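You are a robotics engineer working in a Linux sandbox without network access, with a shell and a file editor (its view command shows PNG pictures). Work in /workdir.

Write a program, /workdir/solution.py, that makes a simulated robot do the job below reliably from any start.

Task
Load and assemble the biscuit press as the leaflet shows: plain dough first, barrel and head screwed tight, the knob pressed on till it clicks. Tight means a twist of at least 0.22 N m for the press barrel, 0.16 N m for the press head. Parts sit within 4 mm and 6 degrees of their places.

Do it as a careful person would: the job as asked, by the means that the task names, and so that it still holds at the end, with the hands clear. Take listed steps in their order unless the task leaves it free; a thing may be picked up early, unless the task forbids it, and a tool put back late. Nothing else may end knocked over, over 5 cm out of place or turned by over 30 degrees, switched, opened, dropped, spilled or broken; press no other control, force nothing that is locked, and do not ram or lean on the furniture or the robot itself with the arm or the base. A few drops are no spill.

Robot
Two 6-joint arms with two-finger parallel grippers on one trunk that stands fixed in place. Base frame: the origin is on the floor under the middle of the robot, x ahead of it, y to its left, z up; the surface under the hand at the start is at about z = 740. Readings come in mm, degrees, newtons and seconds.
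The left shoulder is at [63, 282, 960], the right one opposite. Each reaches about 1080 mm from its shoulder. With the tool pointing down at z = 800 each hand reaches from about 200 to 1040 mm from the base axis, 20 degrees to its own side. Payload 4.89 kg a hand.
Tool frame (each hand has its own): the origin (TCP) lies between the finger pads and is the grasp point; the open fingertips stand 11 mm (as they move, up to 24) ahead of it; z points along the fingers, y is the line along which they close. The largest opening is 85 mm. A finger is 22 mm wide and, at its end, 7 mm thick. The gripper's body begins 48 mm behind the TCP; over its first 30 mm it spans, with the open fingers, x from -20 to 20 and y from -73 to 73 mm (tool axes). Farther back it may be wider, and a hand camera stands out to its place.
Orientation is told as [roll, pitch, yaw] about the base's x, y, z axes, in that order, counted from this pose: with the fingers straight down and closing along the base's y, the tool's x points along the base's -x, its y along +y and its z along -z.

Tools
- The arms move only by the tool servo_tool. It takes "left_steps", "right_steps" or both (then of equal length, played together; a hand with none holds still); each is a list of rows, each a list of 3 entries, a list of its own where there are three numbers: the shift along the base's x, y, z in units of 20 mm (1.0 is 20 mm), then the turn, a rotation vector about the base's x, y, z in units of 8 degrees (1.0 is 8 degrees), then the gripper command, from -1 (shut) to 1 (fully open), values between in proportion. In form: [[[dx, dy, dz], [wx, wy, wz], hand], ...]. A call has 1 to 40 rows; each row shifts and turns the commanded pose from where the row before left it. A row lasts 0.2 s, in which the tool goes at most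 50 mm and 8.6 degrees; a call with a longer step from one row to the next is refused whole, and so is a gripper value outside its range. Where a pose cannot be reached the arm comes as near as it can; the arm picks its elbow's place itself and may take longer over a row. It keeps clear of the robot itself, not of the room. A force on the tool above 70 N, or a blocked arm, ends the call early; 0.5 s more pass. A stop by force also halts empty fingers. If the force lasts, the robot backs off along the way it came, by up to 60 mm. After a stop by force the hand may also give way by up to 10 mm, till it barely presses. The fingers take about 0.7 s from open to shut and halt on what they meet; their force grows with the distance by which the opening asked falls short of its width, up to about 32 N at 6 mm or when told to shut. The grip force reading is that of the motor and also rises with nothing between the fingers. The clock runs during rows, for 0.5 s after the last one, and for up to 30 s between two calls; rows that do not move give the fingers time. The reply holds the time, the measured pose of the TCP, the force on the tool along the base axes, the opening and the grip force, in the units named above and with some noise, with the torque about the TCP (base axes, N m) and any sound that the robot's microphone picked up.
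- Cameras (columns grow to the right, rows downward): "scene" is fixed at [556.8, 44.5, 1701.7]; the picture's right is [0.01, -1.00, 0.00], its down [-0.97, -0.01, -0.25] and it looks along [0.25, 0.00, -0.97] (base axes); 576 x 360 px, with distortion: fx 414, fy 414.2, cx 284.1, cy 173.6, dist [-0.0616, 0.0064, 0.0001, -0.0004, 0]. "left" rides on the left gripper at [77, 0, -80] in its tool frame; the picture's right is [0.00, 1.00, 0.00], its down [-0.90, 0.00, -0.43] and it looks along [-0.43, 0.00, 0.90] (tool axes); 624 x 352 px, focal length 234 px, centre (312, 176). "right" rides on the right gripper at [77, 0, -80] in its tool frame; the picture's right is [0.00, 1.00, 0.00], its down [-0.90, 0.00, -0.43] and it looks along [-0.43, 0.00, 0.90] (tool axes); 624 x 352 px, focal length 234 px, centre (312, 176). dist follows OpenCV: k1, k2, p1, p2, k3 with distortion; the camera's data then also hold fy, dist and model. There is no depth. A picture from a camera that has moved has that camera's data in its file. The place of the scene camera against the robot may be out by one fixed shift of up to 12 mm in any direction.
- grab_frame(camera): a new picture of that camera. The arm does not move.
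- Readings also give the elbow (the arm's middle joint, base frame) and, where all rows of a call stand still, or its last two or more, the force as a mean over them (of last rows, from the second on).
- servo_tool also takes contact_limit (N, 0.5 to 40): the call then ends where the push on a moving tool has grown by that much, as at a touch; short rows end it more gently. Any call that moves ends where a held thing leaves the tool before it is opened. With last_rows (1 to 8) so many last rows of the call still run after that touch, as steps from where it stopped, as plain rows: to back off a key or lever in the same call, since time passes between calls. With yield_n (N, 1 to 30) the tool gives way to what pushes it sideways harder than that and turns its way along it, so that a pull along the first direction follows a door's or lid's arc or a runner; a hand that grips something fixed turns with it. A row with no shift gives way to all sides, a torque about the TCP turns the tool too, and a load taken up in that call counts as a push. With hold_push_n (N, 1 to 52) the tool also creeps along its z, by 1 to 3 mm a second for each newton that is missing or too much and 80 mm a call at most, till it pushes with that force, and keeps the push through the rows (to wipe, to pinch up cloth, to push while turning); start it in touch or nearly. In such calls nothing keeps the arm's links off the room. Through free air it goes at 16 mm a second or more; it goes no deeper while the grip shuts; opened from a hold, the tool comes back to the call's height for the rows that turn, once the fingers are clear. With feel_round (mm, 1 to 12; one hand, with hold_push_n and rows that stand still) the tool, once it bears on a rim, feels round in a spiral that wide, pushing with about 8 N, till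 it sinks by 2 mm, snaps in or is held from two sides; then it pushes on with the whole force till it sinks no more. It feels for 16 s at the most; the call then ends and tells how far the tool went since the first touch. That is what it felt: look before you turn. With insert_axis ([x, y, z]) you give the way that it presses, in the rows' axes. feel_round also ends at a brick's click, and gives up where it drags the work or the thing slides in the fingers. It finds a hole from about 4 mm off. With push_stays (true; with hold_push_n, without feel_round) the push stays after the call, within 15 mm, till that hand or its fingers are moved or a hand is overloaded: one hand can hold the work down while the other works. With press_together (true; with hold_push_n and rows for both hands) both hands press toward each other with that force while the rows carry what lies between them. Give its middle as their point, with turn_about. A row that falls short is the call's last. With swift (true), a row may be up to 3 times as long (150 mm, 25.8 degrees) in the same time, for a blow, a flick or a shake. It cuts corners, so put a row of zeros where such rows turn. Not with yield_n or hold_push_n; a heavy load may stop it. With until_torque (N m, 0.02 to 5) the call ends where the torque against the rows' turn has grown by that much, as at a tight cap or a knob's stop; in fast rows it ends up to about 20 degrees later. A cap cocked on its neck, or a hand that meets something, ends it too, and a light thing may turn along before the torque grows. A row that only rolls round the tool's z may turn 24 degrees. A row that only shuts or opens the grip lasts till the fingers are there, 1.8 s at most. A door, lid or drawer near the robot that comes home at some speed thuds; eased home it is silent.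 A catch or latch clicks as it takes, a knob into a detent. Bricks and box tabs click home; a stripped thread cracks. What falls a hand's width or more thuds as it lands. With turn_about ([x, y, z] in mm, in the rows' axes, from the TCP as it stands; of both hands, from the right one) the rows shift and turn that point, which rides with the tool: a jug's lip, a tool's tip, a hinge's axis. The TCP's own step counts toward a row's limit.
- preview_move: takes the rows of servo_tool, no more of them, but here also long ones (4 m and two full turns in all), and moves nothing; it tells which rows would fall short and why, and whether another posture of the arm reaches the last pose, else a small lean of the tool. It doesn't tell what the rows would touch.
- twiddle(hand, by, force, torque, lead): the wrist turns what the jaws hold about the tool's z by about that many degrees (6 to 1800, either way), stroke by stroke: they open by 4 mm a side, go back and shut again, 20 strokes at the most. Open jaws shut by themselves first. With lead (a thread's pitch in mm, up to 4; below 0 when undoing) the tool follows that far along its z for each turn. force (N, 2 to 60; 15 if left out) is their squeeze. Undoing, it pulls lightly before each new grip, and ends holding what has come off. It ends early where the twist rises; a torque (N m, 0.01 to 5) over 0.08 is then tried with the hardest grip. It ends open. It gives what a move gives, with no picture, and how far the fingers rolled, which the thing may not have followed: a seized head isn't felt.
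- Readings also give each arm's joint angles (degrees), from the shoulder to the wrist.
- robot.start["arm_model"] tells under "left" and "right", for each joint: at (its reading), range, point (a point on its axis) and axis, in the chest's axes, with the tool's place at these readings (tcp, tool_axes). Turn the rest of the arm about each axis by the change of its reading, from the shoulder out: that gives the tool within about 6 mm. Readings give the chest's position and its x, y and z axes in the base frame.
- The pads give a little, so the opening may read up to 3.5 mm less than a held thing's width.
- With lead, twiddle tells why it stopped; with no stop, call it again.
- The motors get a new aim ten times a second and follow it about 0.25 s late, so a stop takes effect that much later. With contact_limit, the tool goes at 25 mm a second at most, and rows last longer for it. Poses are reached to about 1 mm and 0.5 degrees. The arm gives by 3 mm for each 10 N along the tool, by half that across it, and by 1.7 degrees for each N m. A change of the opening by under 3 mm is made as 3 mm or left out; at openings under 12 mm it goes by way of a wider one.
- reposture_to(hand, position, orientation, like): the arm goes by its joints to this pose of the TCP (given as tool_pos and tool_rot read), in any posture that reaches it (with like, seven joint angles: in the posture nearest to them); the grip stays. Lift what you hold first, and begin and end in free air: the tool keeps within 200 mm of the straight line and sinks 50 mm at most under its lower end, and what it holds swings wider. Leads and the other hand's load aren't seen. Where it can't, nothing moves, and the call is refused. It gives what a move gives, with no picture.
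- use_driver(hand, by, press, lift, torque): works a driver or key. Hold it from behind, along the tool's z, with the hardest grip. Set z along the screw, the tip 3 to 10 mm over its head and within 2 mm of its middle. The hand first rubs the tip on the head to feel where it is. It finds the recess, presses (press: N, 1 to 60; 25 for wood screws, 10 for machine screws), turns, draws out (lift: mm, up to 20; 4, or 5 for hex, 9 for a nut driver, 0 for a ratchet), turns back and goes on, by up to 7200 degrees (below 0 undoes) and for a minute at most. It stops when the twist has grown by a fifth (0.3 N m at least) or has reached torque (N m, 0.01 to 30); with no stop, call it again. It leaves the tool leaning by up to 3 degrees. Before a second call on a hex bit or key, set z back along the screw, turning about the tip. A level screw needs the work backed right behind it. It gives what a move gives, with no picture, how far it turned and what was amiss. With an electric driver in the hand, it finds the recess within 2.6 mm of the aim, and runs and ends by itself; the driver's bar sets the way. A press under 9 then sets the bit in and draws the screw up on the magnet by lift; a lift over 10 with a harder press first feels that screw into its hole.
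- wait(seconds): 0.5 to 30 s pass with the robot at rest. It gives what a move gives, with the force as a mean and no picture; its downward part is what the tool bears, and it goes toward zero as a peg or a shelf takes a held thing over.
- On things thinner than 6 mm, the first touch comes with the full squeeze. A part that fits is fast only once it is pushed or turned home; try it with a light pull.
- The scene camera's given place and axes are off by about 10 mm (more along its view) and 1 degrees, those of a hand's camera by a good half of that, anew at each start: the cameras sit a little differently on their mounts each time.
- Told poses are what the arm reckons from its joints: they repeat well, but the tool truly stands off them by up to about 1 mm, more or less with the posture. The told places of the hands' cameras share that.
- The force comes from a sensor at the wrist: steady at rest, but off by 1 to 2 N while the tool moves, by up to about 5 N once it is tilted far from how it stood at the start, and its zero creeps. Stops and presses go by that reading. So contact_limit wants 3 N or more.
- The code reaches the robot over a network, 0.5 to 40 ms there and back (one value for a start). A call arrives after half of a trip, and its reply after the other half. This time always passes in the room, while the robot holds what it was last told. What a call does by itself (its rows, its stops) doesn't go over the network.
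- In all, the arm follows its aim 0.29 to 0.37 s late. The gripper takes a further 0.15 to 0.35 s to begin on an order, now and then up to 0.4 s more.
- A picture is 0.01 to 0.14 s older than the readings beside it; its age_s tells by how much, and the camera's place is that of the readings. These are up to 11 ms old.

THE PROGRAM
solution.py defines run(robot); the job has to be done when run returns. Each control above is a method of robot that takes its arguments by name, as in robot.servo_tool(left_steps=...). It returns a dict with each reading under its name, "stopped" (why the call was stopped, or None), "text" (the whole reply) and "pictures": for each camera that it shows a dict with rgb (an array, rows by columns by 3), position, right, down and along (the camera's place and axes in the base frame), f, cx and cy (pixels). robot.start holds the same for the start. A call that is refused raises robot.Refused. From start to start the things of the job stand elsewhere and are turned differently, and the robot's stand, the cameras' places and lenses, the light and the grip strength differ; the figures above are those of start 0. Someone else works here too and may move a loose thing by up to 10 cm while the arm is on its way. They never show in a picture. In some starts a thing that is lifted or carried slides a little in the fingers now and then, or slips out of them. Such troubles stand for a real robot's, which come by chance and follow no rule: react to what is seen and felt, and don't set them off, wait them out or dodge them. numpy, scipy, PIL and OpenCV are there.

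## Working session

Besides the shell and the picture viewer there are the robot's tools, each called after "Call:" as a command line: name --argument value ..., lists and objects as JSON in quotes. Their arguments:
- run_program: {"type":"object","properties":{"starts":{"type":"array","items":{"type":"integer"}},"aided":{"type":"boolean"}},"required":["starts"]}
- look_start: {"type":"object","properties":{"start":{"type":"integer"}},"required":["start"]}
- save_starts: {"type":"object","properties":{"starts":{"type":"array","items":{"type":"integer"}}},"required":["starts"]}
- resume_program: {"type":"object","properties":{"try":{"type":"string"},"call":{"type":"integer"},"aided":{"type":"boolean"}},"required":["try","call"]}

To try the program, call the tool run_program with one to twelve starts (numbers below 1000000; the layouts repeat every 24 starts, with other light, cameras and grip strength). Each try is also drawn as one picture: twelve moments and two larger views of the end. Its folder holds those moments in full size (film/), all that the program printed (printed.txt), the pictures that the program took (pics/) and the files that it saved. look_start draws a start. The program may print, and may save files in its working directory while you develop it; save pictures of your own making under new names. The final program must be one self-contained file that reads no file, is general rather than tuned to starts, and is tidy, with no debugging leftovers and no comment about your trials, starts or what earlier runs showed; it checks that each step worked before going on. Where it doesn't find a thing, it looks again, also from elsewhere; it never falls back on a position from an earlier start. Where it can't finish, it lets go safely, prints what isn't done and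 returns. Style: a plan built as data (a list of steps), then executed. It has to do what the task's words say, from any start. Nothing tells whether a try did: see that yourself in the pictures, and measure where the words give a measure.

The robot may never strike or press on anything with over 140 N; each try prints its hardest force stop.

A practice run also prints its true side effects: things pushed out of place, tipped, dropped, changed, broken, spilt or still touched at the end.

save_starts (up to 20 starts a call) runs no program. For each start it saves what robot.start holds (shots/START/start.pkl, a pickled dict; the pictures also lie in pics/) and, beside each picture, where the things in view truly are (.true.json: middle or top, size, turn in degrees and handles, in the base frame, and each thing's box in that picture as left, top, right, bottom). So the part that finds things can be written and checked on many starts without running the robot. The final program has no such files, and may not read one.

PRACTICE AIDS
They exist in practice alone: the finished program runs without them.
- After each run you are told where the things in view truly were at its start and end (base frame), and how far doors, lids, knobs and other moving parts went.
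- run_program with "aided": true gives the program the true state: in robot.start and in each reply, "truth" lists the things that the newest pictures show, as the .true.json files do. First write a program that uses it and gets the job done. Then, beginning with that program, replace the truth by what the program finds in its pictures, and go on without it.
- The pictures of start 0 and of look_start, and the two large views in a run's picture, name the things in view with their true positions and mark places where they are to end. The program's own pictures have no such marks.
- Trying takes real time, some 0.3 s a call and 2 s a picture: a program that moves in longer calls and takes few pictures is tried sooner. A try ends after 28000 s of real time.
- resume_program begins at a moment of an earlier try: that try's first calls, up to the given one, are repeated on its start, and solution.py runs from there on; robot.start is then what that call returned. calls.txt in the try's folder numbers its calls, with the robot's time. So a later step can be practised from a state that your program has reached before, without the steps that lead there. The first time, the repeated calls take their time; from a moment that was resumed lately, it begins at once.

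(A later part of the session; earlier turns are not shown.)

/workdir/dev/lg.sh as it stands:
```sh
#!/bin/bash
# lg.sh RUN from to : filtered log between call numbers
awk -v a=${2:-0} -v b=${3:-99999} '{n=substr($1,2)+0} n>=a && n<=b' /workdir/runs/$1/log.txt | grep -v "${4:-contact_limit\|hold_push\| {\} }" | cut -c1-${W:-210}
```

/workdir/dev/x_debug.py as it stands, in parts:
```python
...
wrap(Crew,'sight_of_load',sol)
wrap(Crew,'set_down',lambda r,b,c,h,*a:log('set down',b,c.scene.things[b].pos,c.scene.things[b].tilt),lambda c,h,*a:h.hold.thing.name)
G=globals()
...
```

```bash
cd /workdir && cat dev/p6_steps.py
```

```text
# --------------------------------------------------------------------------------- the assembly

WORK_HEIGHT = 1040.0  # the highest that a hand works over the press
STANDOFF = 110.0  # from where a steadying hand comes in
THREAD_LENGTH = 7.5
SCREW_PUSH = 12.0
TOUCH_DEPTH = 7.0  # how far the fingertips feel for a part below where its top is due
TWIST_MARGIN = 0.05  # N m, for the noise of the torque reading


def sight_press(crew, picture):
    """Corrects the place of the press by its topmost part."""
    scene = crew.scene
    top = max((crew.known(name) for name in ("foot", *crew.fitted)), key=lambda thing: thing.pos[2] + thing.shape.height).copy()
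    load = [hand.load for hand in crew.hands if hand.hold]
    before = top.pos.copy()
    adjust([top], [picture], [*scene.others(), *load], only_shifted, (6, 4, 2, 1.5))
    edges = picture.edges(top, [*scene.others(), *load], 2)
    if edges is None or edges.support < 0.25 * edges.length.sum():
        raise Trouble("the press is no longer where it was seen")
    scene.things["foot"].nudge(top.pos - before)
    crew.restack()


def look_into_press(crew, hand):
    """A picture from straight over the press, with the hand beside it."""
    lens = at_height(crew.known("foot").pos, crew.rim_height() + 135)
    rot = upright(np.arange(-180, 180, 15))
    pos = lens - rot @ (LENS_PLACE + [-8, 0, 0])
    load = hand.hold.thing if hand.hold else None
    if load:
        pos[:, 2] = max(pos[0, 2], hand.pos[2] - 20)
    gap = crew.clearance(hand, pos, rot, hand.opening, load)
    best = np.argmax(np.minimum(gap, 20) - 0.05 * norm(turn_vector(rot @ hand.rot.T)))
    crew.travel(hand, pos[best], rot[best])
    picture = hand.look()
    sight_press(crew, picture)
    return picture


def bring_over(crew, hand, gap=4.0):
    """Brings the held part upright just over the top of the press, by sight."""
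    hold = hand.hold
    drop = crew.rim_height() - crew.seat(hold.thing.name)[2]
    place = crew.pose_at_press(hold, drop + 30)
    if place is None:
        raise Trouble(f"the {hold.thing.name} cannot be brought to the press")
    crew.carry(hand, *place)
    picture = hand.look()
    crew.follow_load(hand, picture)
    sight_press(crew, picture)
    yaw = azimuth(-(place[1] @ turn(swing(hold.thing.axis, -UP)).T)[:, 0])
    hand.settle(*hold.poses(crew.seat(hold.thing.name) + (drop + gap) * UP, yaw))


def lower_in(crew, hand, depth, slack):
    """Lowers the held part until its underside is so deep under the press's top, trying a little aside if it is caught."""
    goal, centre, rot = crew.rim_height() - depth, hand.pos.copy(), hand.rot
    for aside in [STILL] + [0.8 * heading(angle) for angle in (0, 120, 240)] + [1.5 * heading(angle) for angle in (60, 180, 300)]:
        if aside.any():
            hand.shift((centre[2] - hand.pos[2]) * UP)
            hand.settle(centre + aside, rot)
        if hand.feel((goal - hand.load.pos[2]) * UP, limit=3) < slack:
            return
    hand.shift((centre[2] + 15 - hand.pos[2]) * UP)
    raise Trouble(f"the {hand.hold.thing.name} does not go in")


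def leave(crew, hand, opening=None):
    """Lets go of a part in the press and lifts the hand off it."""
    crew.fitted.append(hand.hold.thing.name)
    crew.release(hand, opening)
    crew.restack()
    hand.go(hand.pos + 45 * UP, hand.rot, stride=12)


def touch_top(crew, hand, name, aside=STILL):
    """How far a fitted part stands above its seat, as felt with the shut fingertips."""
    thing = crew.known(name)
    top = thing.pos + thing.shape.height * UP + aside
    hand.grip(0)
    over = at_height(top, crew.rim_height() + 22 + tip_length(0))
    crew.travel(hand, over, upright(yaw_and_tilt(hand.rot)[0]))
    hand.feel((top[2] - TOUCH_DEPTH - hand.tips[2]) * UP, limit=3)
    high = hand.tips[2] - top[2]
    hand.go(over + 15 * UP, hand.rot)
    return high


def steadying_pose(crew, point, width, hands, lifts=(0,), least_gap=5):
    """A hand and a nearly level pose of it that grip the press on its axis while the other hand works above.

    Also tells the least of the lifts by which the press has to be raised for that.
    """
    yaw, lean = np.array(list(product(range(-180, 180, 5), (-75, -82)))).T
    rot, opening, press = upright(yaw + 180, lean), min(width + 30, FULL_OPENING), ["foot", *crew.fitted]
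    for lift in lifts:
        pos, choices = point + lift * UP - (tip_length(width) - 9) * rot[:, :, 2], []
        way = [pos - share * STANDOFF * rot[:, :, 2] for share in (0, 0.25, 0.5, 0.75, 1)]
        for rank, hand in enumerate(hands):
            gap = np.min([crew.clearance(hand, p, rot, opening, ignore=press) for p in way], 0)
            above = [crew.other(hand).kin.slack(point + (lift + 80) * UP, upright(yaw + spin)) for spin in range(140, 201, 10)]
            slack = np.min([hand.kin.slack(p, rot) for p in way] + above, 0)
            usable = (gap > least_gap) & (slack > 1) & (hand.sign * rot[:, 1, 2] < 0)
            merit = np.minimum(gap, 30) / 2 + np.minimum(slack, 12) - 0.1 * lean - 3 * rank
            choices += [(merit[k], (hand, k)) for k in np.flatnonzero(usable)]
        for hand, k in best_of(choices, 12):
            if crew.way(hand, way[-1][k], rot[k]):
                return hand, pos[k], rot[k], lift
    raise Trouble("no hand can get at the press to steady it")


@contextmanager
def steadied(crew, hand, pos, rot, width):
    """Holds the press from the side with this hand while the block runs."""
    hand.asked = min(width + 30, FULL_OPENING)
    crew.travel(hand, pos - STANDOFF * rot[:, 2], rot)
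    try:
        hand.go(pos - 45 * rot[:, 2], rot, stride=15)
        if hand.feel(pos - hand.pos, limit=5, stride=4) > 3:
            raise Trouble("the steadying hand met something")
        hand.settle(pos, rot)
        idle = hand.force
        hand.grip(0)
        if abs(hand.opening - width) > 4:
            raise Trouble("the steadying hand has not got the press")
        hand.rest()
        hand.shift(rot[:, 1] * np.clip(GIVE * (hand.force - idle) @ rot[:, 1], -2, 2))
        yield
    finally:
        hand.grip(width + 30)
        hand.go(pos - STANDOFF * rot[:, 2], rot, stride=15)


def choose_site(crew, foot):
    """The best place for the press that both hands reach from above, and the parts that are in the way there."""
    spots = crew.scene.spots("foot")
    if foot.tilt < 3 and norm(spots - foot.pos).min() < 9:
        spots = np.vstack([foot.pos, spots])
    slack = np.min([hand.kin.slack_over(spots, WORK_HEIGHT) for hand in crew.hands], 0)
    room = crew.scene.room("foot", spots)
    cost = 999 * (slack < 2) + 2 * np.maximum(14 - slack, 0) + 0.1 * np.abs(spots[:, 1]) + 12 * (norm(spots - foot.pos) > 0)
    for name, gap in room.items():
        cost += 0.3 * np.clip(45 - gap, 0, 45 - ELBOW_ROOM) + (gap < ELBOW_ROOM) * 25 if name in PARTS else 999 * (gap < 25) + np.maximum(50 - gap, 0)
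    best = cost.argmin()
    return spots[best], [name for name, gap in room.items() if gap[best] < ELBOW_ROOM]


def set_up(crew, name):
    """Stands the foot where both hands can work on it, and sharpens both cameras' places on it."""
    for _ in range(8):
        foot = crew.inspect(name)
        crew.site, in_the_way = choose_site(crew, foot)
        for other in in_the_way:
            crew.relocate(crew.inspect(other))
        if norm(crew.site - foot.pos) < 8 and foot.tilt < 3:
            break
        if not in_the_way:
            crew.relocate(foot, [crew.site])
    else:
        raise Trouble("the foot does not stay where it is put")
    for hand in sorted(crew.hands, key=lambda hand: norm(hand.pos - foot.pos)):
        yaws = np.array([-120, -40, 40, 120]) + 15 * hand.sign
        pictures = crew.views(hand, [(foot.pos + height * UP - aside * rot[:, 0], rot) for rot in upright(yaws)
                                     for height, aside in ((90, 0), (110, 60))])
        if crew.scene.fit(foot, pictures) < GOOD_MATCH:
            raise Trouble("the foot is no longer where it was seen")
        adjust([foot], pictures, crew.scene.others(), standing_at(BOARD_TOP), (3, 2, 1.5, 1.5), [hand])


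def still_outside(crew, name):
    """Whether a part has yet to be brought; one that is nowhere in sight may have slipped into the press."""
    if name not in crew.scene.things:
        crew.fitted.append(name)
        crew.restack()
    return name not in crew.fitted


def not_inside(crew, name):
    crew.fitted.remove(name)
    del crew.scene.things[name]
    return Trouble(f"the {name} is not in the press")


def lay_in(crew, name):
    """Lets the disc fall into the foot from just over the rim, and feels that it lies flat."""
    if still_outside(crew, name):
        hand = crew.fetch(name, 14)
        bring_over(crew, hand, gap=10)
        hand.feel((crew.rim_height() - 2 - hand.tips[2]) * UP, limit=3)
        leave(crew, hand)
    hand = nearest_hand(crew)
    for aside in [STILL] + [9 * heading(angle) for angle in (0, 90, 180, 270)] + [STILL]:
        high = touch_top(crew, hand, name, aside)
        if high < 2 - TOUCH_DEPTH:
            raise not_inside(crew, name)
        if high < 2.6 and not aside.any():
            return
    raise Trouble("the disc does not lie flat")


def nearest_hand(crew):
    """The hand that is at the press; with none there, one is brought over it."""
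    foot = crew.known("foot")
    hand = min(crew.hands, key=lambda hand: norm(hand.pos - foot.pos))
    crew.park(crew.other(hand))
    if norm((hand.pos - foot.pos)[:2]) > 20:
        look_into_press(crew, hand)
    return hand


def fill_in(crew, name, hues):
    """Lowers a log of dough into the barrel, lets it slide down, and looks that it is there."""
    if still_outside(crew, name):
        hand = crew.fetch(name, 85)
        bring_over(crew, hand)
        lower_in(crew, hand, depth=hand.tips[2] - hand.load.pos[2] - 4, slack=5)
        leave(crew, hand)
    hand = nearest_hand(crew)
    picture, mouth = look_into_press(crew, hand), at_height(crew.seat(name), crew.rim_height())
    inside = mouth + [radius * heading(angle) for radius in (5, 10, 15) for angle in range(0, 360, 15)]
    if not crew.scene.tinted(picture, inside, hues):
        raise not_inside(crew, name)


def sink_in(crew, name):
    """Lets the piston slide down the barrel, and feels that it rests on both logs."""
    if still_outside(crew, name):
        hand = crew.fetch(name, 5)
        bring_over(crew, hand)
        lower_in(crew, hand, depth=11, slack=4)
        leave(crew, hand, opening=30)
    high = touch_top(crew, nearest_hand(crew), name)
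    if high < 1 - TOUCH_DEPTH:
        raise not_inside(crew, name)
    if high > 3:
        raise Trouble(f"the piston stands {high:.0f} mm over its place")


def stick_in(crew, name):
    """Lowers the rod through the head until it rests in the piston."""
    if still_outside(crew, name):
        hand = crew.fetch(name, 10)
        bring_over(crew, hand)
        lower_in(crew, hand, depth=crew.rim_height() - crew.seat(name)[2] + 1, slack=4)
        leave(crew, hand)
    high = touch_top(crew, nearest_hand(crew), name)
    if high < 1 - TOUCH_DEPTH:
        raise not_inside(crew, name)
    if high > 4:
        raise Trouble(f"the rod stands {high:.0f} mm over its place")


def screw_on(crew, name):
    """Sets a threaded part on and runs it down in strokes until it seats."""
    hand = crew.fetch(name, THREAD_LENGTH)
    bring_over(crew, hand)
    hold = hand.hold
    if norm(hold.thing.pos[:2]) > 1.5 or hold.thing.tilt < 177:
        raise Trouble(f"the {name} sits askew in the fingers")
    centre = crew.seat(name)
    hand.roll(hand.room_to_roll(1))
    rot = upright(yaw_and_tilt(hand.rot)[0])
    hand.settle(at_height(centre - rot @ hold.thing.pos, hand.pos[2]), rot)
    if hand.feel((centre[2] + THREAD_LENGTH - 4 - hand.load.pos[2]) * UP, limit=4, stride=1) < 1:
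        hand.shift(30 * UP)
        crew.set_down(hand, crew.handy_spots([hand], name))
        if name in TWO_ENDED:
            crew.scene.tops[name] = -UP
        raise Trouble(f"this end of the {name} meets no thread")
    sunk = turned = 0.0
    while turned < 5 * 360:
        hand.play([(STILL, STILL)] * 4, hold_push_n=SCREW_PUSH)
        height, stroke = hand.pos[2], min(hand.room_to_roll(-1), 320)
        seated = not hand.roll(-stroke, stride=10, hold_push_n=SCREW_PUSH, until_torque=0.15)
        sunk, turned = sunk + height - hand.pos[2], turned + stroke
        hand.check_hold()
        if not seated:
            hand.shift(GIVE * SCREW_PUSH * UP)
        if seated or (turned > 600 and sunk < 1):
            break
        hand.grip(hold.opening)
        hand.roll(hand.room_to_roll(1))
        hand.grip(0)
    if sunk < THREAD_LENGTH - 2.5:
        unscrew(hand, turned)
        raise Trouble(f"the {name} has not run down its thread")
    crew.scene.things["foot"].pos[:2] = hand.pos[:2]
    leave(crew, hand)


def unscrew(hand, angle):
    """Backs a part out of a thread that it has not taken well, and lifts it off."""
    while angle > 0:
        hand.grip(hand.hold.opening)
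        hand.roll(-hand.room_to_roll(-1))
        hand.grip(0)
        stroke = hand.room_to_roll(1)
        hand.roll(stroke, stride=10)
        hand.shift(1.5 * UP)
        angle -= stroke
    hand.shift(30 * UP)


def twist(hand, tight, idle):
    """Turns in small steps until the twist is well over what counts as tight; returns the most reached."""
    most, stalled = 0.0, 0
    for _ in range(int(hand.room_to_roll(-1) / 2)):
        hand.play([(STILL, -(2 if most < 0.6 * tight else 1) * UP)] + [(STILL, STILL)] * 2)
        now = hand.torque[2] - idle
        most, stalled = max(most, now), (stalled + 1) * (now < most + 0.02)
        if most > tight + 0.12 or (most > tight + TWIST_MARGIN and stalled > 3):
            break
    return most


def tighten(crew, name, tight, against, height, width, lifts):
    """Turns a part tight while the other hand holds the part that it is screwed to, lifted to where that hand gets at it."""
    grip, point = PARTS[name].fitting[0], lambda: crew.seat(against) + height * UP
    helper, _, side_rot, lift = steadying_pose(crew, point(), width, crew.hands[::-1], lifts)
    driver = crew.other(helper)
    crew.park(helper)
    rot = upright(azimuth(side_rot[:, 2]) + 190)
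    place = lambda: crew.seat(name) + (grip.height - grip.depth + tip_length(grip.width)) * UP
    holding = lambda: abs(driver.opening - grip.width) < 4
    driver.asked = grip.width + 16
    crew.travel(driver, place() + 60 * UP, rot)
    sight_press(crew, driver.look())
    if driver.feel(place() - driver.pos, limit=5, stride=4) > 3:
        raise Trouble(f"the fingers met something at the {name}")
    driver.settle(place(), rot)
    driver.grip(0)
    try:
        if holding():
            driver.shift(lift * UP, stride=6)
            driver.rest(5)
        if not holding():
            raise Trouble(f"the {name} is not between the fingers")
        idle = driver.torque[2]
        _, pos, side_rot, _ = steadying_pose(crew, point(), width, [helper], [lift], least_gap=2)
        with steadied(crew, helper, pos, side_rot, width):
            reached = twist(driver, tight, idle)
    finally:
        driver.rest()
        if lift and holding():
            driver.feel((place()[2] - 4 - driver.pos[2]) * UP, limit=4, stride=3)
        driver.grip(grip.width + 16)
        driver.go(at_height(driver.pos, place()[2] + 60), driver.rot, stride=15)
    crew.park(helper)
    if reached < tight + TWIST_MARGIN:
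        raise Trouble(f"the {name} took only {reached:.2f} N m")
    print(f"{name} tightened with {reached:.2f} N m")


def snap_on(crew, name):
    """Sets the knob on the rod; the other hand then pushes the rod up into it, which spares the dough."""
    hands = sorted(crew.hands, key=lambda hand: -norm(crew.known(name).pos - hand.kin.base))
    helper, _, side_rot, _ = steadying_pose(crew, crew.seat("rod") + 62 * UP, 10, hands)
    hand = crew.fetch(name, 10, [crew.other(helper)])
    bring_over(crew, hand)
    rot = upright(azimuth(side_rot[:, 2]) + 180) @ turn(swing(hand.hold.thing.axis, -UP))
    hand.go(hand.pos + 10 * UP, hand.rot)
    hand.settle(crew.seat(name) + 17 * UP - rot @ hand.hold.thing.pos, rot)
    lower_in(crew, hand, depth=10, slack=4)
    _, pos, side_rot, _ = steadying_pose(crew, crew.seat("rod") + 62 * UP, 10, [helper], least_gap=2)
    with steadied(crew, helper, pos, side_rot, 10):
        helper.sounds.clear()
        risen = 0
        while risen < 26 and not any("snap" in sound or "click" in sound for sound in helper.sounds):
            helper.shift(2 * UP)
            risen += 2
        clicked = risen < 26
        helper.shift(2 * UP)
        helper.shift(-(risen - 3) * UP, stride=3)
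    if not clicked:
        raise Trouble("the knob did not click")
    leave(crew, hand)


@dataclass(frozen=True)
class Step:
    words: str
    action: Callable
    part: str
    details: dict = field(default_factory=dict)


PLAN = [
    Step("stand the foot within reach", set_up, "foot"),
    Step("lay the disc in the foot", lay_in, "disc"),
    Step("screw the barrel on", screw_on, "barrel"),
    Step("tighten the barrel", tighten, "barrel", dict(tight=0.22, against="foot", height=25, width=64.4, lifts=(22, 36, 50, 70))),
    Step("load the plain dough", fill_in, "plain", dict(hues=(40, 100))),
    Step("load the cocoa dough", fill_in, "cocoa", dict(hues=(-10, 40))),
    Step("put the piston in", sink_in, "piston"),
    Step("screw the head on", screw_on, "head"),
    Step("tighten the head", tighten, "head", dict(tight=0.16, against="barrel", height=60, width=48.8, lifts=(0, 20, 40))),
    Step("put the rod in", stick_in, "rod"),
    Step("press the knob on", snap_on, "knob"),
]
ATTEMPTS = 8


def free_hands(crew):
    """Sets down whatever is held and draws both hands back."""
    for hand in sorted(crew.hands, key=lambda hand: -hand.pos[2]):
        try:
            hand.go(hand.pos + 25 * UP, hand.rot, stride=8)
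            if hand.hold:
                crew.set_down(hand, crew.handy_spots([hand], hand.hold.thing.name), tilt=90 * hand.hold.part.slender)
        except Exception as trouble:
            print(f"while drawing back: {trouble}")
        if not hand.hold:
            hand.grip(max(hand.asked, hand.opening + 10))


def take_stock(crew):
    """Looks over the table, and brings the foot back if it has left its site before the barrel is on."""
    crew.survey()
    if crew.site is not None and "barrel" not in crew.fitted and norm(crew.known("foot").pos - crew.site) > 15:
        set_up(crew, "foot")


def carry_out(crew, step):
    for attempt in range(ATTEMPTS):
        try:
            if attempt or crew.scene is None:
                take_stock(crew)
            step.action(crew, step.part, **step.details)
            return True
        except Exception as trouble:
            print(f"{step.words}: {trouble}")
            free_hands(crew)
    return False


def run(robot):
    crew = Crew(robot)
    todo = list(PLAN)
    while todo and carry_out(crew, todo[0]):
        print(f"done: {todo.pop(0).words}")
    for step in todo:
        print(f"NOT DONE: {step.words}")
    for hand in sorted(crew.hands, key=lambda hand: -hand.pos[2]) if crew.scene else ():
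        try:
            crew.park(hand)
        except Exception as trouble:
            print(f"while drawing back: {trouble}")
```

```bash
cd /workdir && cat dev/p5_crew.py
```

```text
# ------------------------------------------------------------------------------------ handling

@dataclass(frozen=True)
class Grip:
    width: float  # of the part between the pads
    height: float  # of the pads' contact above the part's underside
    depth: float  # how far the fingertips reach past that contact


@dataclass(frozen=True)
class Part:
    seat: float  # of its underside above the foot's underside
    lean: float  # how far the hand may lean while fitting it
    fitting: list  # the grips by which it can be fitted
    moving: list  # the grips by which it can be moved or stood up
    soft: bool = False  # it takes only a light grip
    slender: bool = False  # it does not stand by itself


PARTS = {
    "foot": Part(0, 0, [], [Grip(64.4, 22, 3.5)]),
    "disc": Part(16, 16, [Grip(49.2, 1, 5.5), Grip(49.2, 1, 0.5)], [Grip(49.2, 1, 5.5), Grip(49.2, 1, 0.5)]),
    "barrel": Part(18, 0, [Grip(48.8, 86, 14)], [Grip(48.8, 86, 14), Grip(48.8, 52, 8), Grip(48.8, 70, 8), Grip(48.8, 34, 8)]),
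    "plain": Part(18, 16, [Grip(40.6, 26, 8)], [Grip(40.6, 19, 6)], soft=True),
    "cocoa": Part(53, 16, [Grip(40.6, 26, 8)], [Grip(40.6, 19, 6)], soft=True),
    "piston": Part(88, 16, [Grip(22, 21, 5)], [Grip(22, 21, 5), Grip(42, 5, 3)]),
    "head": Part(109, 0, [Grip(59.6, 8, 5)], [Grip(59.6, 8, 5), Grip(59.6, 11, 3), Grip(22, 21, 3)]),
    "rod": Part(100, 88, [Grip(10, 96, 11), Grip(10, 85, 3.5)], [Grip(10, 85, 3.5), Grip(10, 55, 3.5)], slender=True),
    "knob": Part(198, 0, [Grip(35.7, 14, 9)], [Grip(35.7, 14, 9), Grip(35.7, 14, 4)]),
}
HOVER = 70.0
CARRY = 42.0  # the height over the board at which a load is carried
ELBOW_ROOM = 12.0  # the least gap around a thing that is set down


@dataclass
class Hold:
    """A way to hold a thing."""
    hand: Hand
    thing: Thing  # in the tool frame
    pos: np.ndarray  # of the tool as it takes the thing
    rot: np.ndarray
    width: float
    opening: float  # around the thing, before and after
    lean: float  # of the tool against the thing's axis
    cost: float
    first_sight: Thing = None  # where the camera saw it as the fingers closed

    @property
    def part(self):
        return PARTS[self.thing.name]

    def poses(self, underside, yaw, tilt=0.0):
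        """Tool poses that put the middle of the thing's underside at a point."""
        rot = upright(yaw, tilt) @ turn(swing(self.thing.axis, -UP))
        return underside - rot @ self.thing.pos, rot


class Crew:
    """The two hands at work: looks around, moves clear of things, picks parts up and sets them down."""

    def __init__(self, robot):
        self.robot = robot
        self.hands = [Hand(robot, "left"), Hand(robot, "right")]
        self.scene = None
        self.site = None  # where the press is to be built
        self.fitted = []  # the parts that are in the foot

    def other(self, hand):
        return self.hands[hand is self.hands[0]]

    def loose(self):
        return [name for name in SEARCH_ORDER if name not in self.fitted
                and not any(hand.hold and hand.hold.thing.name == name for hand in self.hands)]

    def seat(self, name):
        return self.known("foot").pos + PARTS[name].seat * UP

    def rim_height(self):
        """The height of the top of what is built so far."""
        return max(self.seat(name)[2] + SHAPES[name].height for name in ("foot", *self.fitted))

    def restack(self):
        """Puts the fitted parts where the foot is."""
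        if self.fitted and "foot" in self.scene.things:
            self.scene.things.update({name: Thing(name, self.seat(name)) for name in self.fitted})
            self.scene.summit = at_height(self.seat("foot"), self.rim_height())

    # moving

    def clearance(self, hand, pos, rot, opening, load=None, ignore=(), en_route=False):
        """The least gap at each of a stack of poses, en route also to the other arm; below zero if out of reach."""
        points = hand_points(round(opening))
        if load is not None:
            points = np.vstack([points, load.placed(load.shape.hull), load.placed(load.shape.skin)])
        pos = np.broadcast_to(pos, rot.shape[:-1])
        result = np.full(len(rot), -99.0)
        near = hand.kin.slack(pos, rot) > (-4 if en_route else 1)
        for chosen, radius in ((hand.kin.solve(pos[near], rot[near])[1], LINK_RADIUS),
                               (points @ rot[near].transpose(0, 2, 1) + pos[near, None], 0)):
            gap = np.minimum(self.scene.gap(chosen, ignore, radius + 30) - radius,
                             4 * (chosen[..., 2] - radius - self.scene.floor(chosen, margin=5)))
            if en_route:
                gap = np.minimum(gap, self.other(hand).distance(chosen) - radius)
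            result[near] = np.minimum(result[near] if radius == 0 else 99, gap.min(-1))
        return result

    def way(self, hand, pos, rot):
        """The stops of a way to a pose that is clear of everything and climbs the least, or None."""
        load = hand.hold.thing if hand.hold else None
        opening = hand.opening if load else max(hand.opening, hand.asked)
        gaps = lambda poses: self.clearance(hand, *poses, opening, load, en_route=True)
        ends = [(hand.pos, hand.rot), (pos, rot)]
        at_ends = gaps([np.array(values) for values in zip(*ends)]) - 2
        level = max(hand.pos[2], pos[2], 930 if load is None and norm((pos - hand.pos)[:2]) > 150 else 0)
        detours = sorted(product((0, 30, 60, 100, 150, 200), (0, 60, 130)), key=sum) + [(pos[2] - level, 0)]
        for wanted, (lift, pull) in product((18, 6, 2), detours):
            overhead = [(at_height(p - pull * unit(at_height(p - hand.kin.base, 0)), level + lift), r) for p, r in ends]
            stops = [ends[0], *overhead, ends[1]]
            legs = [hand.route(a, b) for a, b in zip(stops, stops[1:])]
            needed = np.minimum((at_ends[0], at_ends.min() if norm(pos - hand.pos) < 40 else wanted, at_ends[1]), wanted)
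            if all(leg is not None and gaps(leg).min() >= margin for leg, margin in zip(legs, needed)):
                return [stop for stop, before in zip(stops[1:], stops) if norm(stop[0] - before[0]) > 0.5 or stop is overhead[1]]
        return None

    def travel(self, hand, pos, rot):
        stops = self.way(hand, pos, rot)
        if stops is None:
            raise Trouble(f"the {hand.side} hand has no free way to {np.round(pos)}")
        for stop in stops:
            hand.go(*stop, stride=25 if hand.hold else 40)
        hand.check_hold()

    def carry(self, hand, pos, rot):
        """Takes a load to a pose, low and around other things for as much of the way as there is a lane."""
        def free(start, goal):
            leg = hand.route(start, goal)
            return leg is not None and self.clearance(hand, *leg, hand.opening, hand.hold.thing, en_route=True)[1:].min() > 10

        stages = [at_height(pos + back * heading(angle), min(hand.pos[2], pos[2]))
                  for back in (80, 130, 190) for angle in range(0, 360, 30) if back < norm((pos - hand.pos)[:2]) - 20]
        for stage in sorted(stages, key=lambda stage: norm(stage - hand.pos) + 2 * norm(stage - pos)):
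            if free((hand.pos, hand.rot), (stage, rot)) and free((at_height(stage, pos[2]), rot), (pos, rot)):
                hand.go(stage, rot)
                break
        self.travel(hand, pos, rot)

    def park(self, hand):
        middle = self.scene.board.pos[1]
        pos = np.array([500.0, np.clip(hand.sign * 420.0, middle - 450, middle + 290), 1060.0])
        if norm(hand.pos - pos) > 10:
            self.travel(hand, pos, upright(0))

    # looking

    def views(self, hand, poses):
        self.park(self.other(hand))
        hand.asked = FULL_OPENING
        pictures = []
        for pos, rot in poses:
            pos = np.array(pos, float)
            if self.clearance(hand, pos, rot[None], FULL_OPENING)[0] > 20:
                self.travel(hand, pos, rot)
                pictures.append(hand.look())
        return pictures

    def overview(self):
        (x, y, _), pictures = self.scene.board.pos, []
        for hand in sorted(self.hands, key=lambda hand: -hand.pos[0]):
            side, over = hand.sign, (min(x - 40, 780), 0.7 * y + 110 * hand.sign)
            pictures += self.views(hand, [((x - 110, y + 150 * side, 1080), upright(0, 12)),
                                          ((*over, 1020), upright(90 * side)),
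                                          ((*over, 1020), upright(-90 * side)),
                                          ((*over, 940), upright(-140 * side)),
                                          ((x - 80, y + 280 * side, 960), upright(0, 12))])
        return pictures

    def find_the_board(self):
        pictures = [Picture(self.robot.start["pictures"][hand.side], hand) for hand in self.hands]
        for height, lean in ((1100, 10), (1160, 20), (None, None)):
            board = find_board(pictures)
            if board:
                self.scene = Scene(board)
                return
            for hand in self.hands if height else ():
                hand.go(np.array([620.0, 250.0 * hand.sign, height]), upright(0, lean))
                pictures.append(hand.look())
        raise Trouble("the board is not in sight")

    def survey(self):
        """Finds all loose things; the first time also the board and the cameras' true places."""
        if self.scene is None:
            self.find_the_board()
        scene, pictures = self.scene, self.overview()
        fresh = not scene.white
        if fresh:
            scene.calibrate(pictures, self.hands)
        self.search(self.loose(), pictures)
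        if fresh:
            crisp = [thing for thing in scene.others() if thing.name in ("foot", "head", "piston", "disc", "barrel") and thing.tilt < 2]
            adjust([scene.board, *crisp], pictures, scene.others(), lambda thing: standing_at(round(thing.pos[2]))(thing),
                   (3, 2, 1.5, 1.5), self.hands)
        for hand in self.hands:
            missing = [name for name in self.loose() if name not in scene.things]
            if missing:
                x, y, _ = scene.board.pos
                pictures += self.views(hand, [((x + ahead, y + aside * hand.sign, 925), upright(yaw * hand.sign, 15))
                                              for aside in (80, 230, 370) for ahead, yaw in ((-130, -30), (0, 30))])
                self.search(missing, pictures)

    def search(self, names, pictures):
        """Finds these things anew; those that are plain to see come first, so that no other is taken for them."""
        for name in [*names, *self.fitted * ("foot" in names)]:
            self.scene.things.pop(name, None)
        for least, name in product((SURE_MATCH, GOOD_MATCH)[len(names) == 1:], sorted(names, key=SEARCH_ORDER.index)):
            if name not in self.scene.things:
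                self.scene.search(name, pictures, GOOD_MATCH if name in ("foot", "holder") else least)
                self.restack()

    def known(self, name):
        if name not in self.scene.things:
            raise Trouble(f"the {name} is not in sight")
        return self.scene.things[name]

    def viewpoints(self, hand, thing):
        """Two close, slanting views of a thing from different sides."""
        yaw, lean, back = np.array(list(product(range(-165, 180, 15), (10, 30), (0, 45, 90)))).T
        rot = upright(yaw, lean)
        sight = rot @ hand.lens_axes[2]
        eye = thing.middle - (140 + back[:, None] + thing.shape.extent) * sight
        pos, skin = eye - rot @ LENS_PLACE, thing.placed(thing.shape.skin[::4])
        usable = np.flatnonzero(self.clearance(hand, pos, rot, FULL_OPENING) > 22)
        if not len(usable):
            return []
        hidden = np.array([sum(other.hides(skin, eye[k], 0).mean() for other in self.scene.others(thing.name)) for k in usable])
        merit = (0.6 * lean - 0.08 * np.abs(yaw) - 0.6 * back)[usable] - 60 * hidden
        apart = np.degrees(np.arccos(np.clip(sight[usable] @ sight[usable].T, -1, 1)))
        pairs = merit + merit[:, None] + np.minimum(apart, 80)
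        return [(pos[k], rot[k]) for k in usable[list(np.unravel_index(pairs.argmax(), pairs.shape))]]

    def close_views(self, thing):
        for hand in sorted(self.hands, key=lambda hand: norm(thing.pos - hand.kin.base) + 0.1 * norm(thing.pos - hand.pos)):
            poses = self.viewpoints(hand, thing)
            if poses:
                return self.views(hand, poses)
        raise Trouble(f"no camera gets near the {thing.name}")

    def inspect(self, name):
        """Looks closely at a thing, and at the whole table again if it or a neighbour has been moved."""
        scene, pictures = self.scene, self.close_views(self.known(name))
        self.search([name], pictures)
        if name not in scene.things or any(scene.gone(other, pictures) for other in scene.others(name, *self.fitted)):
            self.survey()
            self.search([name], self.close_views(self.known(name)))
        return self.known(name)

    # picking up and setting down

    def holds(self, thing, grips, leans):
        """All ways to take a thing that are within reach and clear of its neighbours, best first."""
        yaw, lean = np.array(list(product(azimuth(thing.axis) * (thing.tilt > 3) + np.arange(0, 360, 15), leans))).T
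        rot = turn(swing(UP, thing.axis)) @ upright(yaw, lean)
        slant = np.degrees(np.arccos(np.clip(-rot[:, 2, 2], -1, 1)))
        usable = (slant < 66) & (np.abs(rot[:, 2, 1]) < 0.13)
        rot, slant, lean, found = rot[usable], slant[usable], lean[usable], []
        for hand, (rank, grip) in product(self.hands, enumerate(grips)):
            pos = thing.pos + grip.height * thing.axis + (grip.depth - tip_length(grip.width)) * rot[:, :, 2]
            best = self.clearance(hand, pos, rot, grip.width, ignore=[thing.name]) > 1
            for play in (8.0, 4.0):
                opening, trying = min(grip.width + 2 * play, FULL_OPENING), np.flatnonzero(best)
                above = pos[trying] + np.array([0, 0.2, 0.45, 0.7, 1])[:, None, None] * HOVER * UP
                gap = np.min([self.clearance(hand, p, rot[trying], opening, ignore=[thing.name]) for p in above], 0)
                own = thing.distance(hand_points(round(opening)) @ rot[trying].transpose(0, 2, 1) + above[..., None, :]).min((0, 2), initial=9)
                for k, room in zip(trying[(gap > 1.5) & (own > 1)], gap[(gap > 1.5) & (own > 1)]):
                    best[k] &= room < 4
                    cost = (max(slant[k], abs(lean[k])) + 4 * max(0, 9 - room) + 2 * (8 - play) + 2 * rank
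                            + 0.02 * norm(hand.pos - pos[k]) + 0.02 * norm(turn_vector(rot[k] @ FINGERS_DOWN)))
                    found.append(Hold(hand, thing.seen_from(pos[k], rot[k]), pos[k], rot[k], grip.width, opening, lean[k], cost))
        return sorted(found, key=lambda hold: hold.cost)

    def pick(self, hold):
        hand, scene = hold.hand, self.scene
        thing = scene.things[hold.thing.name]
        self.park(self.other(hand))
        hand.asked = hold.opening
        self.travel(hand, hold.pos + HOVER * UP, hold.rot)
        picture, before = hand.look(), thing.pos.copy()
        adjust([thing], [picture], [scene.board, *scene.others()], only_shifted, (4, 2, 1.5))
        if norm(thing.pos - before) > 4 or scene.match(thing, [picture]) < GOOD_MATCH:
            raise Trouble(f"the {thing.name} is no longer where it was seen")
        pos = hold.pos + thing.pos - before
        hand.go(pos + 36 * UP, hold.rot)
        if hand.feel(pos - hand.pos, limit=5, stride=4) > 2.5:
            raise Trouble(f"the fingers met something at the {thing.name}")
        hand.settle(pos, hold.rot)
        if hold.part.soft:
            hand.cradle(hold.width)
        else:
            hand.grip(0)
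        held = hold.thing = hold.thing.carried(pos, hold.rot).seen_from(hand.pos, hand.rot)
        held.nudge(held.middle * [0, -1, 0], swing(held.axis, held.axis * [1, 0, 1]))  # the pads square it up
        hand.hold = hold
        del scene.things[thing.name]
        hand.check_hold()
        hold.first_sight = held.copy() if hold.part.slender else self.sight_of_load(hand, hand.look())
        lowest = thing.placed(thing.shape.hull)[:, 2].min()
        hand.go(hand.pos + max(BOARD_TOP + CARRY - lowest, 20) * UP, hold.rot, stride=10)
        self.follow_load(hand, hand.look())

    def sight_of_load(self, hand, picture):
        """Where a picture shows the held thing, in the tool frame."""
        expected = hand.hold.thing.carried(picture.tool_pos, picture.tool_rot)
        frame = np.kron(np.eye(2), picture.tool_rot.T) / np.array([2, 0.3, 4, 0.3, 4, 0.3])[:, None]
        between_pads = lambda thing: (frame, frame @ np.r_[expected.middle - thing.middle, swing(thing.axis, expected.axis)])
        thing = expected.copy()
        adjust([thing], [picture], [], between_pads, (8, 5, 3, 2, 1.5))
        return thing.seen_from(picture.tool_pos, picture.tool_rot)

    def follow_load(self, hand, picture):
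        """Checks that the held thing is still there, and keeps track of it if it has slid in the fingers."""
        hand.check_hold()
        if hand.hold.part.soft and self.scene.colour_share(hand.load, picture) < 0.3:
            hand.lose_hold()
        hold, now = hand.hold, self.sight_of_load(hand, picture)
        shift, spin = now.middle - hold.first_sight.middle, swing(hold.first_sight.axis, now.axis)
        if norm(shift) > 1.2 or norm(spin) > 3:
            hold.thing.nudge(shift, spin)
            hold.first_sight = now

    def release(self, hand, opening=None):
        hold, hand.hold = hand.hold, None
        hand.grip(opening or hold.opening)

    def places(self, hold, spots, tilt):
        """The best tool pose that sets a held thing down at one of these spots, or None."""
        hand, load = hold.hand, hold.thing
        yaw, sign = np.array(list(product(range(-180, 180, 15), (-1, 1) if tilt else (1,)))).T
        pos, rot = hold.poses(STILL, yaw, sign * tilt)
        points = load.placed(load.shape.hull) @ rot.transpose(0, 2, 1)
        pos = -(rot @ load.middle) * [1, 1, 0] - points[..., 2].min(1)[:, None] * UP
        for spot in spots:
            gap = np.min([self.clearance(hand, spot + pos + height * UP, rot, opening, carried, [load.name])
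                          for height, opening, carried in ((0, hold.width, None), (0, hold.opening, None), (5, hold.width, load),
                                                           (HOVER / 2, hold.opening, load), (HOVER, hold.opening, load))], 0)
            if gap.max() > 3:
                toward_arm = rot @ load.axis @ unit((hand.kin.base - spot) * [1, 1, 0])
                best = np.argmax(np.minimum(gap, 12) - 99 * (gap <= 3) + 10 * toward_arm - 0.01 * norm(turn_vector(rot @ hold.rot.T)))
                return spot + pos[best], rot[best]
        return None

    def set_down(self, hand, spots, tilt=0.0):
        name = hand.hold.thing.name
        for height in (40, 8):
            place = self.places(hand.hold, spots, tilt)
            if place is None:
                raise Trouble(f"there is no free place for the {name}")
            pos, rot = place
            self.carry(hand, pos + height * UP, rot)
            if height > 8:
                self.follow_load(hand, hand.look())
        hand.feel((pos[2] - (1 if hand.hold.part.soft else 5) - hand.pos[2]) * UP, limit=3)
        self.scene.things[name] = hand.load
        if name in TWO_ENDED:
            self.scene.tops[name] = hand.load.axis + 0.3 * UP
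        self.release(hand)
        hand.go(hand.pos + HOVER * UP, rot, stride=15)

    def handy_spots(self, hands, name):
        """Roomy places on the board near these hands and away from the press, the best first."""
        spots = self.scene.spots(name)
        room = np.min([np.full(len(spots), 50), *self.scene.room(name, spots).values()], 0)
        wish = np.array([self.scene.board.pos[0] - 90, 170 * np.mean([hand.sign for hand in hands]), BOARD_TOP])
        crowding = 0 if self.site is None else np.maximum(140 - norm(spots - self.site), 0)
        strain = sum(5 * np.maximum(15 - hand.kin.slack_over(spots, 940), 0) for hand in hands)
        order = np.argsort(0.15 * norm(spots - wish) + crowding + strain - room)
        return spots[order[room[order] > ELBOW_ROOM]][:240:12]

    def relocate(self, thing, spots=None, takers=()):
        """Stands a thing up at a place handy also for the takers, or else lays it there with its top toward the arm."""
        part = PARTS[thing.name]
        holds = self.holds(thing, part.fitting if part.soft and thing.tilt < 45 else part.moving, np.arange(-135, 136, 15))
        for tilt in [90] if part.slender else [0] + [90] * (thing.tilt > 45):
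            for hold in [hold for hold in holds if abs(hold.lean) - tilt < 66][:30]:
                choice = self.handy_spots({hold.hand, *takers}, thing.name) if spots is None else spots
                if self.places(hold, choice, tilt):
                    self.pick(hold)
                    self.set_down(hold.hand, choice, tilt)
                    return
        raise Trouble(f"there is no way to take the {thing.name}")

    def pose_at_press(self, hold, rise):
        """A tool pose that has the held thing upright, so high over its seat, or None."""
        name = hold.thing.name
        pos, rot = hold.poses(self.seat(name), np.arange(-180, 180, 15))
        heights = (rise, rise + 15)
        gap = np.min([self.clearance(hold.hand, pos + h * UP, rot, hold.opening, ignore=[name, "foot", *self.fitted]) for h in heights], 0)
        slack = np.min([hold.hand.kin.slack(pos + h * UP, rot) for h in heights], 0)
        best = np.argmax(np.minimum(gap, 25) + np.minimum(slack, 15) - 0.02 * norm(turn_vector(rot @ hold.rot.T)))
        return (pos[best] + rise * UP, rot[best]) if gap[best] > 5 else None

    def fetch(self, name, rise, takers=()):
        """Picks a part up the way that it is fitted, with one of the takers if any are named; may first stand it up."""
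        part = PARTS[name]
        for _ in range(6):
            thing = self.inspect(name)
            if thing.tilt < 5 or part.slender:
                holds = self.holds(thing, part.fitting, np.arange(-part.lean, part.lean + 1, 8))
                for hold in [hold for hold in holds if hold.hand in (takers or self.hands)][:30]:
                    if self.pose_at_press(hold, rise):
                        self.pick(hold)
                        return hold.hand
            self.relocate(thing, takers=takers if thing.tilt < 5 else ())
        raise Trouble(f"the {name} does not stay upright")
```

```bash
cd /workdir && sed -i 's/lambda r,b,c,h,\*a:log(.set down./lambda r,b,c,h,*a,**k:log('"'"'set down'"'"'/; s/lambda c,h,\*a:h.hold.thing.name/lambda c,h,*a,**k:h.hold.thing.name/' dev/x_debug.py && grep -n "set_down" dev/x_debug.py && dev/lg.sh 057_start12 0 99999 | grep -v "^\[[0-9]* t[0-9]*\]  *[lr] " | sed -n '/end tighten the barrel/,$p' | head -70
```

```text
57:wrap(Crew,'set_down',lambda r,b,c,h,*a,**k:log('set down',b,c.scene.things[b].pos,c.scene.things[b].tilt),lambda c,h,*a,**k:h.hold.thing.name)
[371 t553] == end tighten the barrel True cpu 0s
[382 t572] search plain [55] 2 [969.0, 71.0, 769.0] err [-1.1, -0.1, 0.5] tilt 0.0/0 m=1.10 0.3s
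[382 t572] pick plain left [964.98, 71.92, 791.99] yaw -15 slant 16 lean 16.0 open 56.6 cost 17.4
[436 t629] cradle 35.1 35.1 0.4
[438 t630]   load plain pic 58 seen-exp [-1.56, -0.09, 2.45] [0.01, -4.34, -0.0] true-exp [-0.81, -0.2, 0.75] 0 col 0.86 sq 0.3
[442 t633]   load plain pic 59 seen-exp [2.2, 0.04, 3.36] [-0.0, 0.84, 0.0] true-exp [9.62, 3.37, 41.25] 0 col 0.33 sq 0.1
[442 t633] picked w 34.8 in hand [12.76, 0.13, 40.28] [-0.36, -0.0, -0.93]
[447 t640] !! TROUBLE <run_path>.Trouble: the plain is not between the fingers
[451 t645] survey
[504 t739]   truth moved plain dough log [972.0, 74.0, 769.0] [912.0, 97.0, 769.0] 0
[504 t739] search plain [71] 2 [971.0, 74.0, 770.0] err [58.7, -22.9, 0.5] tilt 0.0/0 m=0.36 1.6s
[504 t739] pick plain left [966.85, 75.18, 792.0] yaw -15 slant 16 lean 16.0 open 56.6 cost 17.43
[508 t746] !! TROUBLE <run_path>.Trouble: the plain is no longer where it was seen
[512 t751] survey
[569 t850] search plain [84] 2 [911.0, 98.0, 769.0] err [-1.1, 0.6, 0.5] tilt 0.0/0 m=1.05 0.4s
[569 t850] pick plain left [908.86, 97.64, 792.42] yaw 0 slant 8 lean 8.0 open 56.6 cost 9.15
[615 t902] cradle 35.1 33.6 1.4
[617 t902]   load plain pic 87 seen-exp [-1.06, 0.02, 1.8] [0.0, -2.31, -0.0] true-exp [-1.02, -0.35, 0.65] 0 col 0.89 sq 2.2
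[621 t907]   load plain pic 88 seen-exp [0.63, 0.0, -0.25] [-0.0, 0.27, 0.0] true-exp [7.65, 0.91, 41.93] 0 col 0.34 sq 0.1
[621 t907] picked w 35.9 in hand [5.84, -0.01, 38.56] [-0.19, -0.0, -0.98]
[626 t912] !! TROUBLE <run_path>.Trouble: the plain is not between the fingers
[630 t918] survey
[684 t1015] search plain [100] 2 [908.0, 98.0, 769.0] err [-1.0, -0.2, 0.5] tilt 0.0/0 m=1.07 0.4s
[684 t1015] pick plain left [905.96, 97.85, 792.42] yaw 0 slant 8 lean 8.0 open 56.6 cost 9.16
[731 t1068] cradle 35.1 36.5 0.1
[733 t1069]   load plain pic 103 seen-exp [-0.98, 0.02, 1.44] [-0.0, -3.64, 0.0] true-exp [-0.95, 0.55, 0.63] 0 col 0.87 sq 0.1
[736 t1071]   load plain pic 104 seen-exp [1.14, -0.0, -1.43] [-0.0, 0.48, 0.0] true-exp [4.82, 0.63, 42.24] 0 col 0.36 sq 0.0
[736 t1071] picked w 36.5 in hand [7.05, -0.02, 37.4] [-0.21, 0.0, -0.98]
[741 t1077] !! TROUBLE <run_path>.Trouble: the plain is not between the fingers
[745 t1082] survey
[799 t1179] search plain [116] 2 [908.0, 98.0, 769.0] err [-0.9, 0.2, 0.5] tilt 0.0/0 m=0.92 0.4s
[799 t1179] pick plain left [906.08, 98.17, 792.42] yaw 0 slant 8 lean 8.0 open 56.6 cost 9.19
[846 t1230] cradle 35.1 35.1 0.1
[848 t1231]   load plain pic 119 seen-exp [-0.86, 0.02, 1.57] [-0.01, -3.5, 0.0] true-exp [-0.7, 0.09, 0.61] 0 col 0.89 sq 0.1
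[851 t1234]   load plain pic 120 seen-exp [0.0, -0.01, -0.4] [0.0, 0.1, -0.0] true-exp [4.18, -0.12, 42.31] 0 col 0.39 sq 0.0
[851 t1234] picked w 35.1 in hand [5.8, -0.03, 37.5] [-0.21, 0.0, -0.98]
[856 t1240] !! TROUBLE <run_path>.Trouble: the plain is not between the fingers
[860 t1245] survey
[915 t1341] search plain [132] 2 [908.0, 100.0, 770.0] err [-0.7, 0.6, 0.5] tilt 0.0/0 m=0.91 0.4s
[915 t1341] pick plain left [906.31, 99.6, 792.42] yaw 0 slant 8 lean 8.0 open 56.6 cost 9.19
[961 t1392] cradle 35.1 35.1 0.1
[963 t1393]   load plain pic 135 seen-exp [-0.86, 0.04, 1.56] [-0.01, -3.56, 0.0] true-exp [-0.56, 0.03, 0.59] 0 col 0.87 sq 0.1
[966 t1396]   load plain pic 136 seen-exp [1.41, 0.01, -1.11] [-0.0, 0.36, 0.0] true-exp [5.21, 0.37, 42.79] 0 col 0.37 sq 0.1
[966 t1396] picked w 35.1 in hand [7.22, -0.04, 37.18] [-0.21, 0.0, -0.98]
[971 t1402] !! TROUBLE <run_path>.Trouble: the plain is not between the fingers
[975 t1407] survey
[1029 t1504] search plain [148] 2 [908.0, 101.0, 770.0] err [-0.8, 0.6, 0.5] tilt 0.0/0 m=0.89 0.4s
[1029 t1504] pick plain left [906.16, 100.57, 792.42] yaw 0 slant 8 lean 8.0 open 56.6 cost 9.18
[1083 t1562] cradle 35.1 35.1 0.0
[1085 t1563]   load plain pic 151 seen-exp [-0.93, -0.04, 1.46] [-0.0, -3.2, 0.0] true-exp [-0.38, 0.31, 0.56] 0 col 0.89 sq 0.0
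[1088 t1566]   load plain pic 152 seen-exp [1.28, -0.03, -1.29] [0.0, 0.45, -0.0] true-exp [5.06, 0.16, 41.9] 0 col 0.36 sq 0.1
[1088 t1566] picked w 35.1 in hand [6.33, 0.0, 37.53] [-0.2, 0.0, -0.98]
[1093 t1572] !! TROUBLE <run_path>.Trouble: the plain is not between the fingers
[1097 t1577] survey
[1151 t1672] search plain [164] 2 [908.0, 101.0, 769.0] err [-0.7, 0.3, 0.5] tilt 0.0/0 m=0.89 0.4s
[1151 t1672] pick plain left [906.31, 101.28, 792.42] yaw 0 slant 8 lean 8.0 open 56.6 cost 9.18
[1200 t1726] cradle 35.1 35.1 0.1
[1202 t1727]   load plain pic 167 seen-exp [-0.61, 0.02, 1.37] [-0.0, -3.37, 0.0] true-exp [-0.38, 0.34, 0.56] 0 col 0.89 sq 0.0
[1205 t1730]   load plain pic 168 seen-exp [1.53, -0.03, -0.95] [-0.0, 0.51, 0.0] true-exp [5.48, 0.56, 42.15] 0 col 0.35 sq 0.0
[1205 t1730] picked w 35.1 in hand [6.86, -0.05, 37.48] [-0.21, 0.0, -0.98]
[1210 t1735] !! TROUBLE <run_path>.Trouble: the plain is not between the fingers
[1214 t1741] == end load the plain dough False cpu 142s
```

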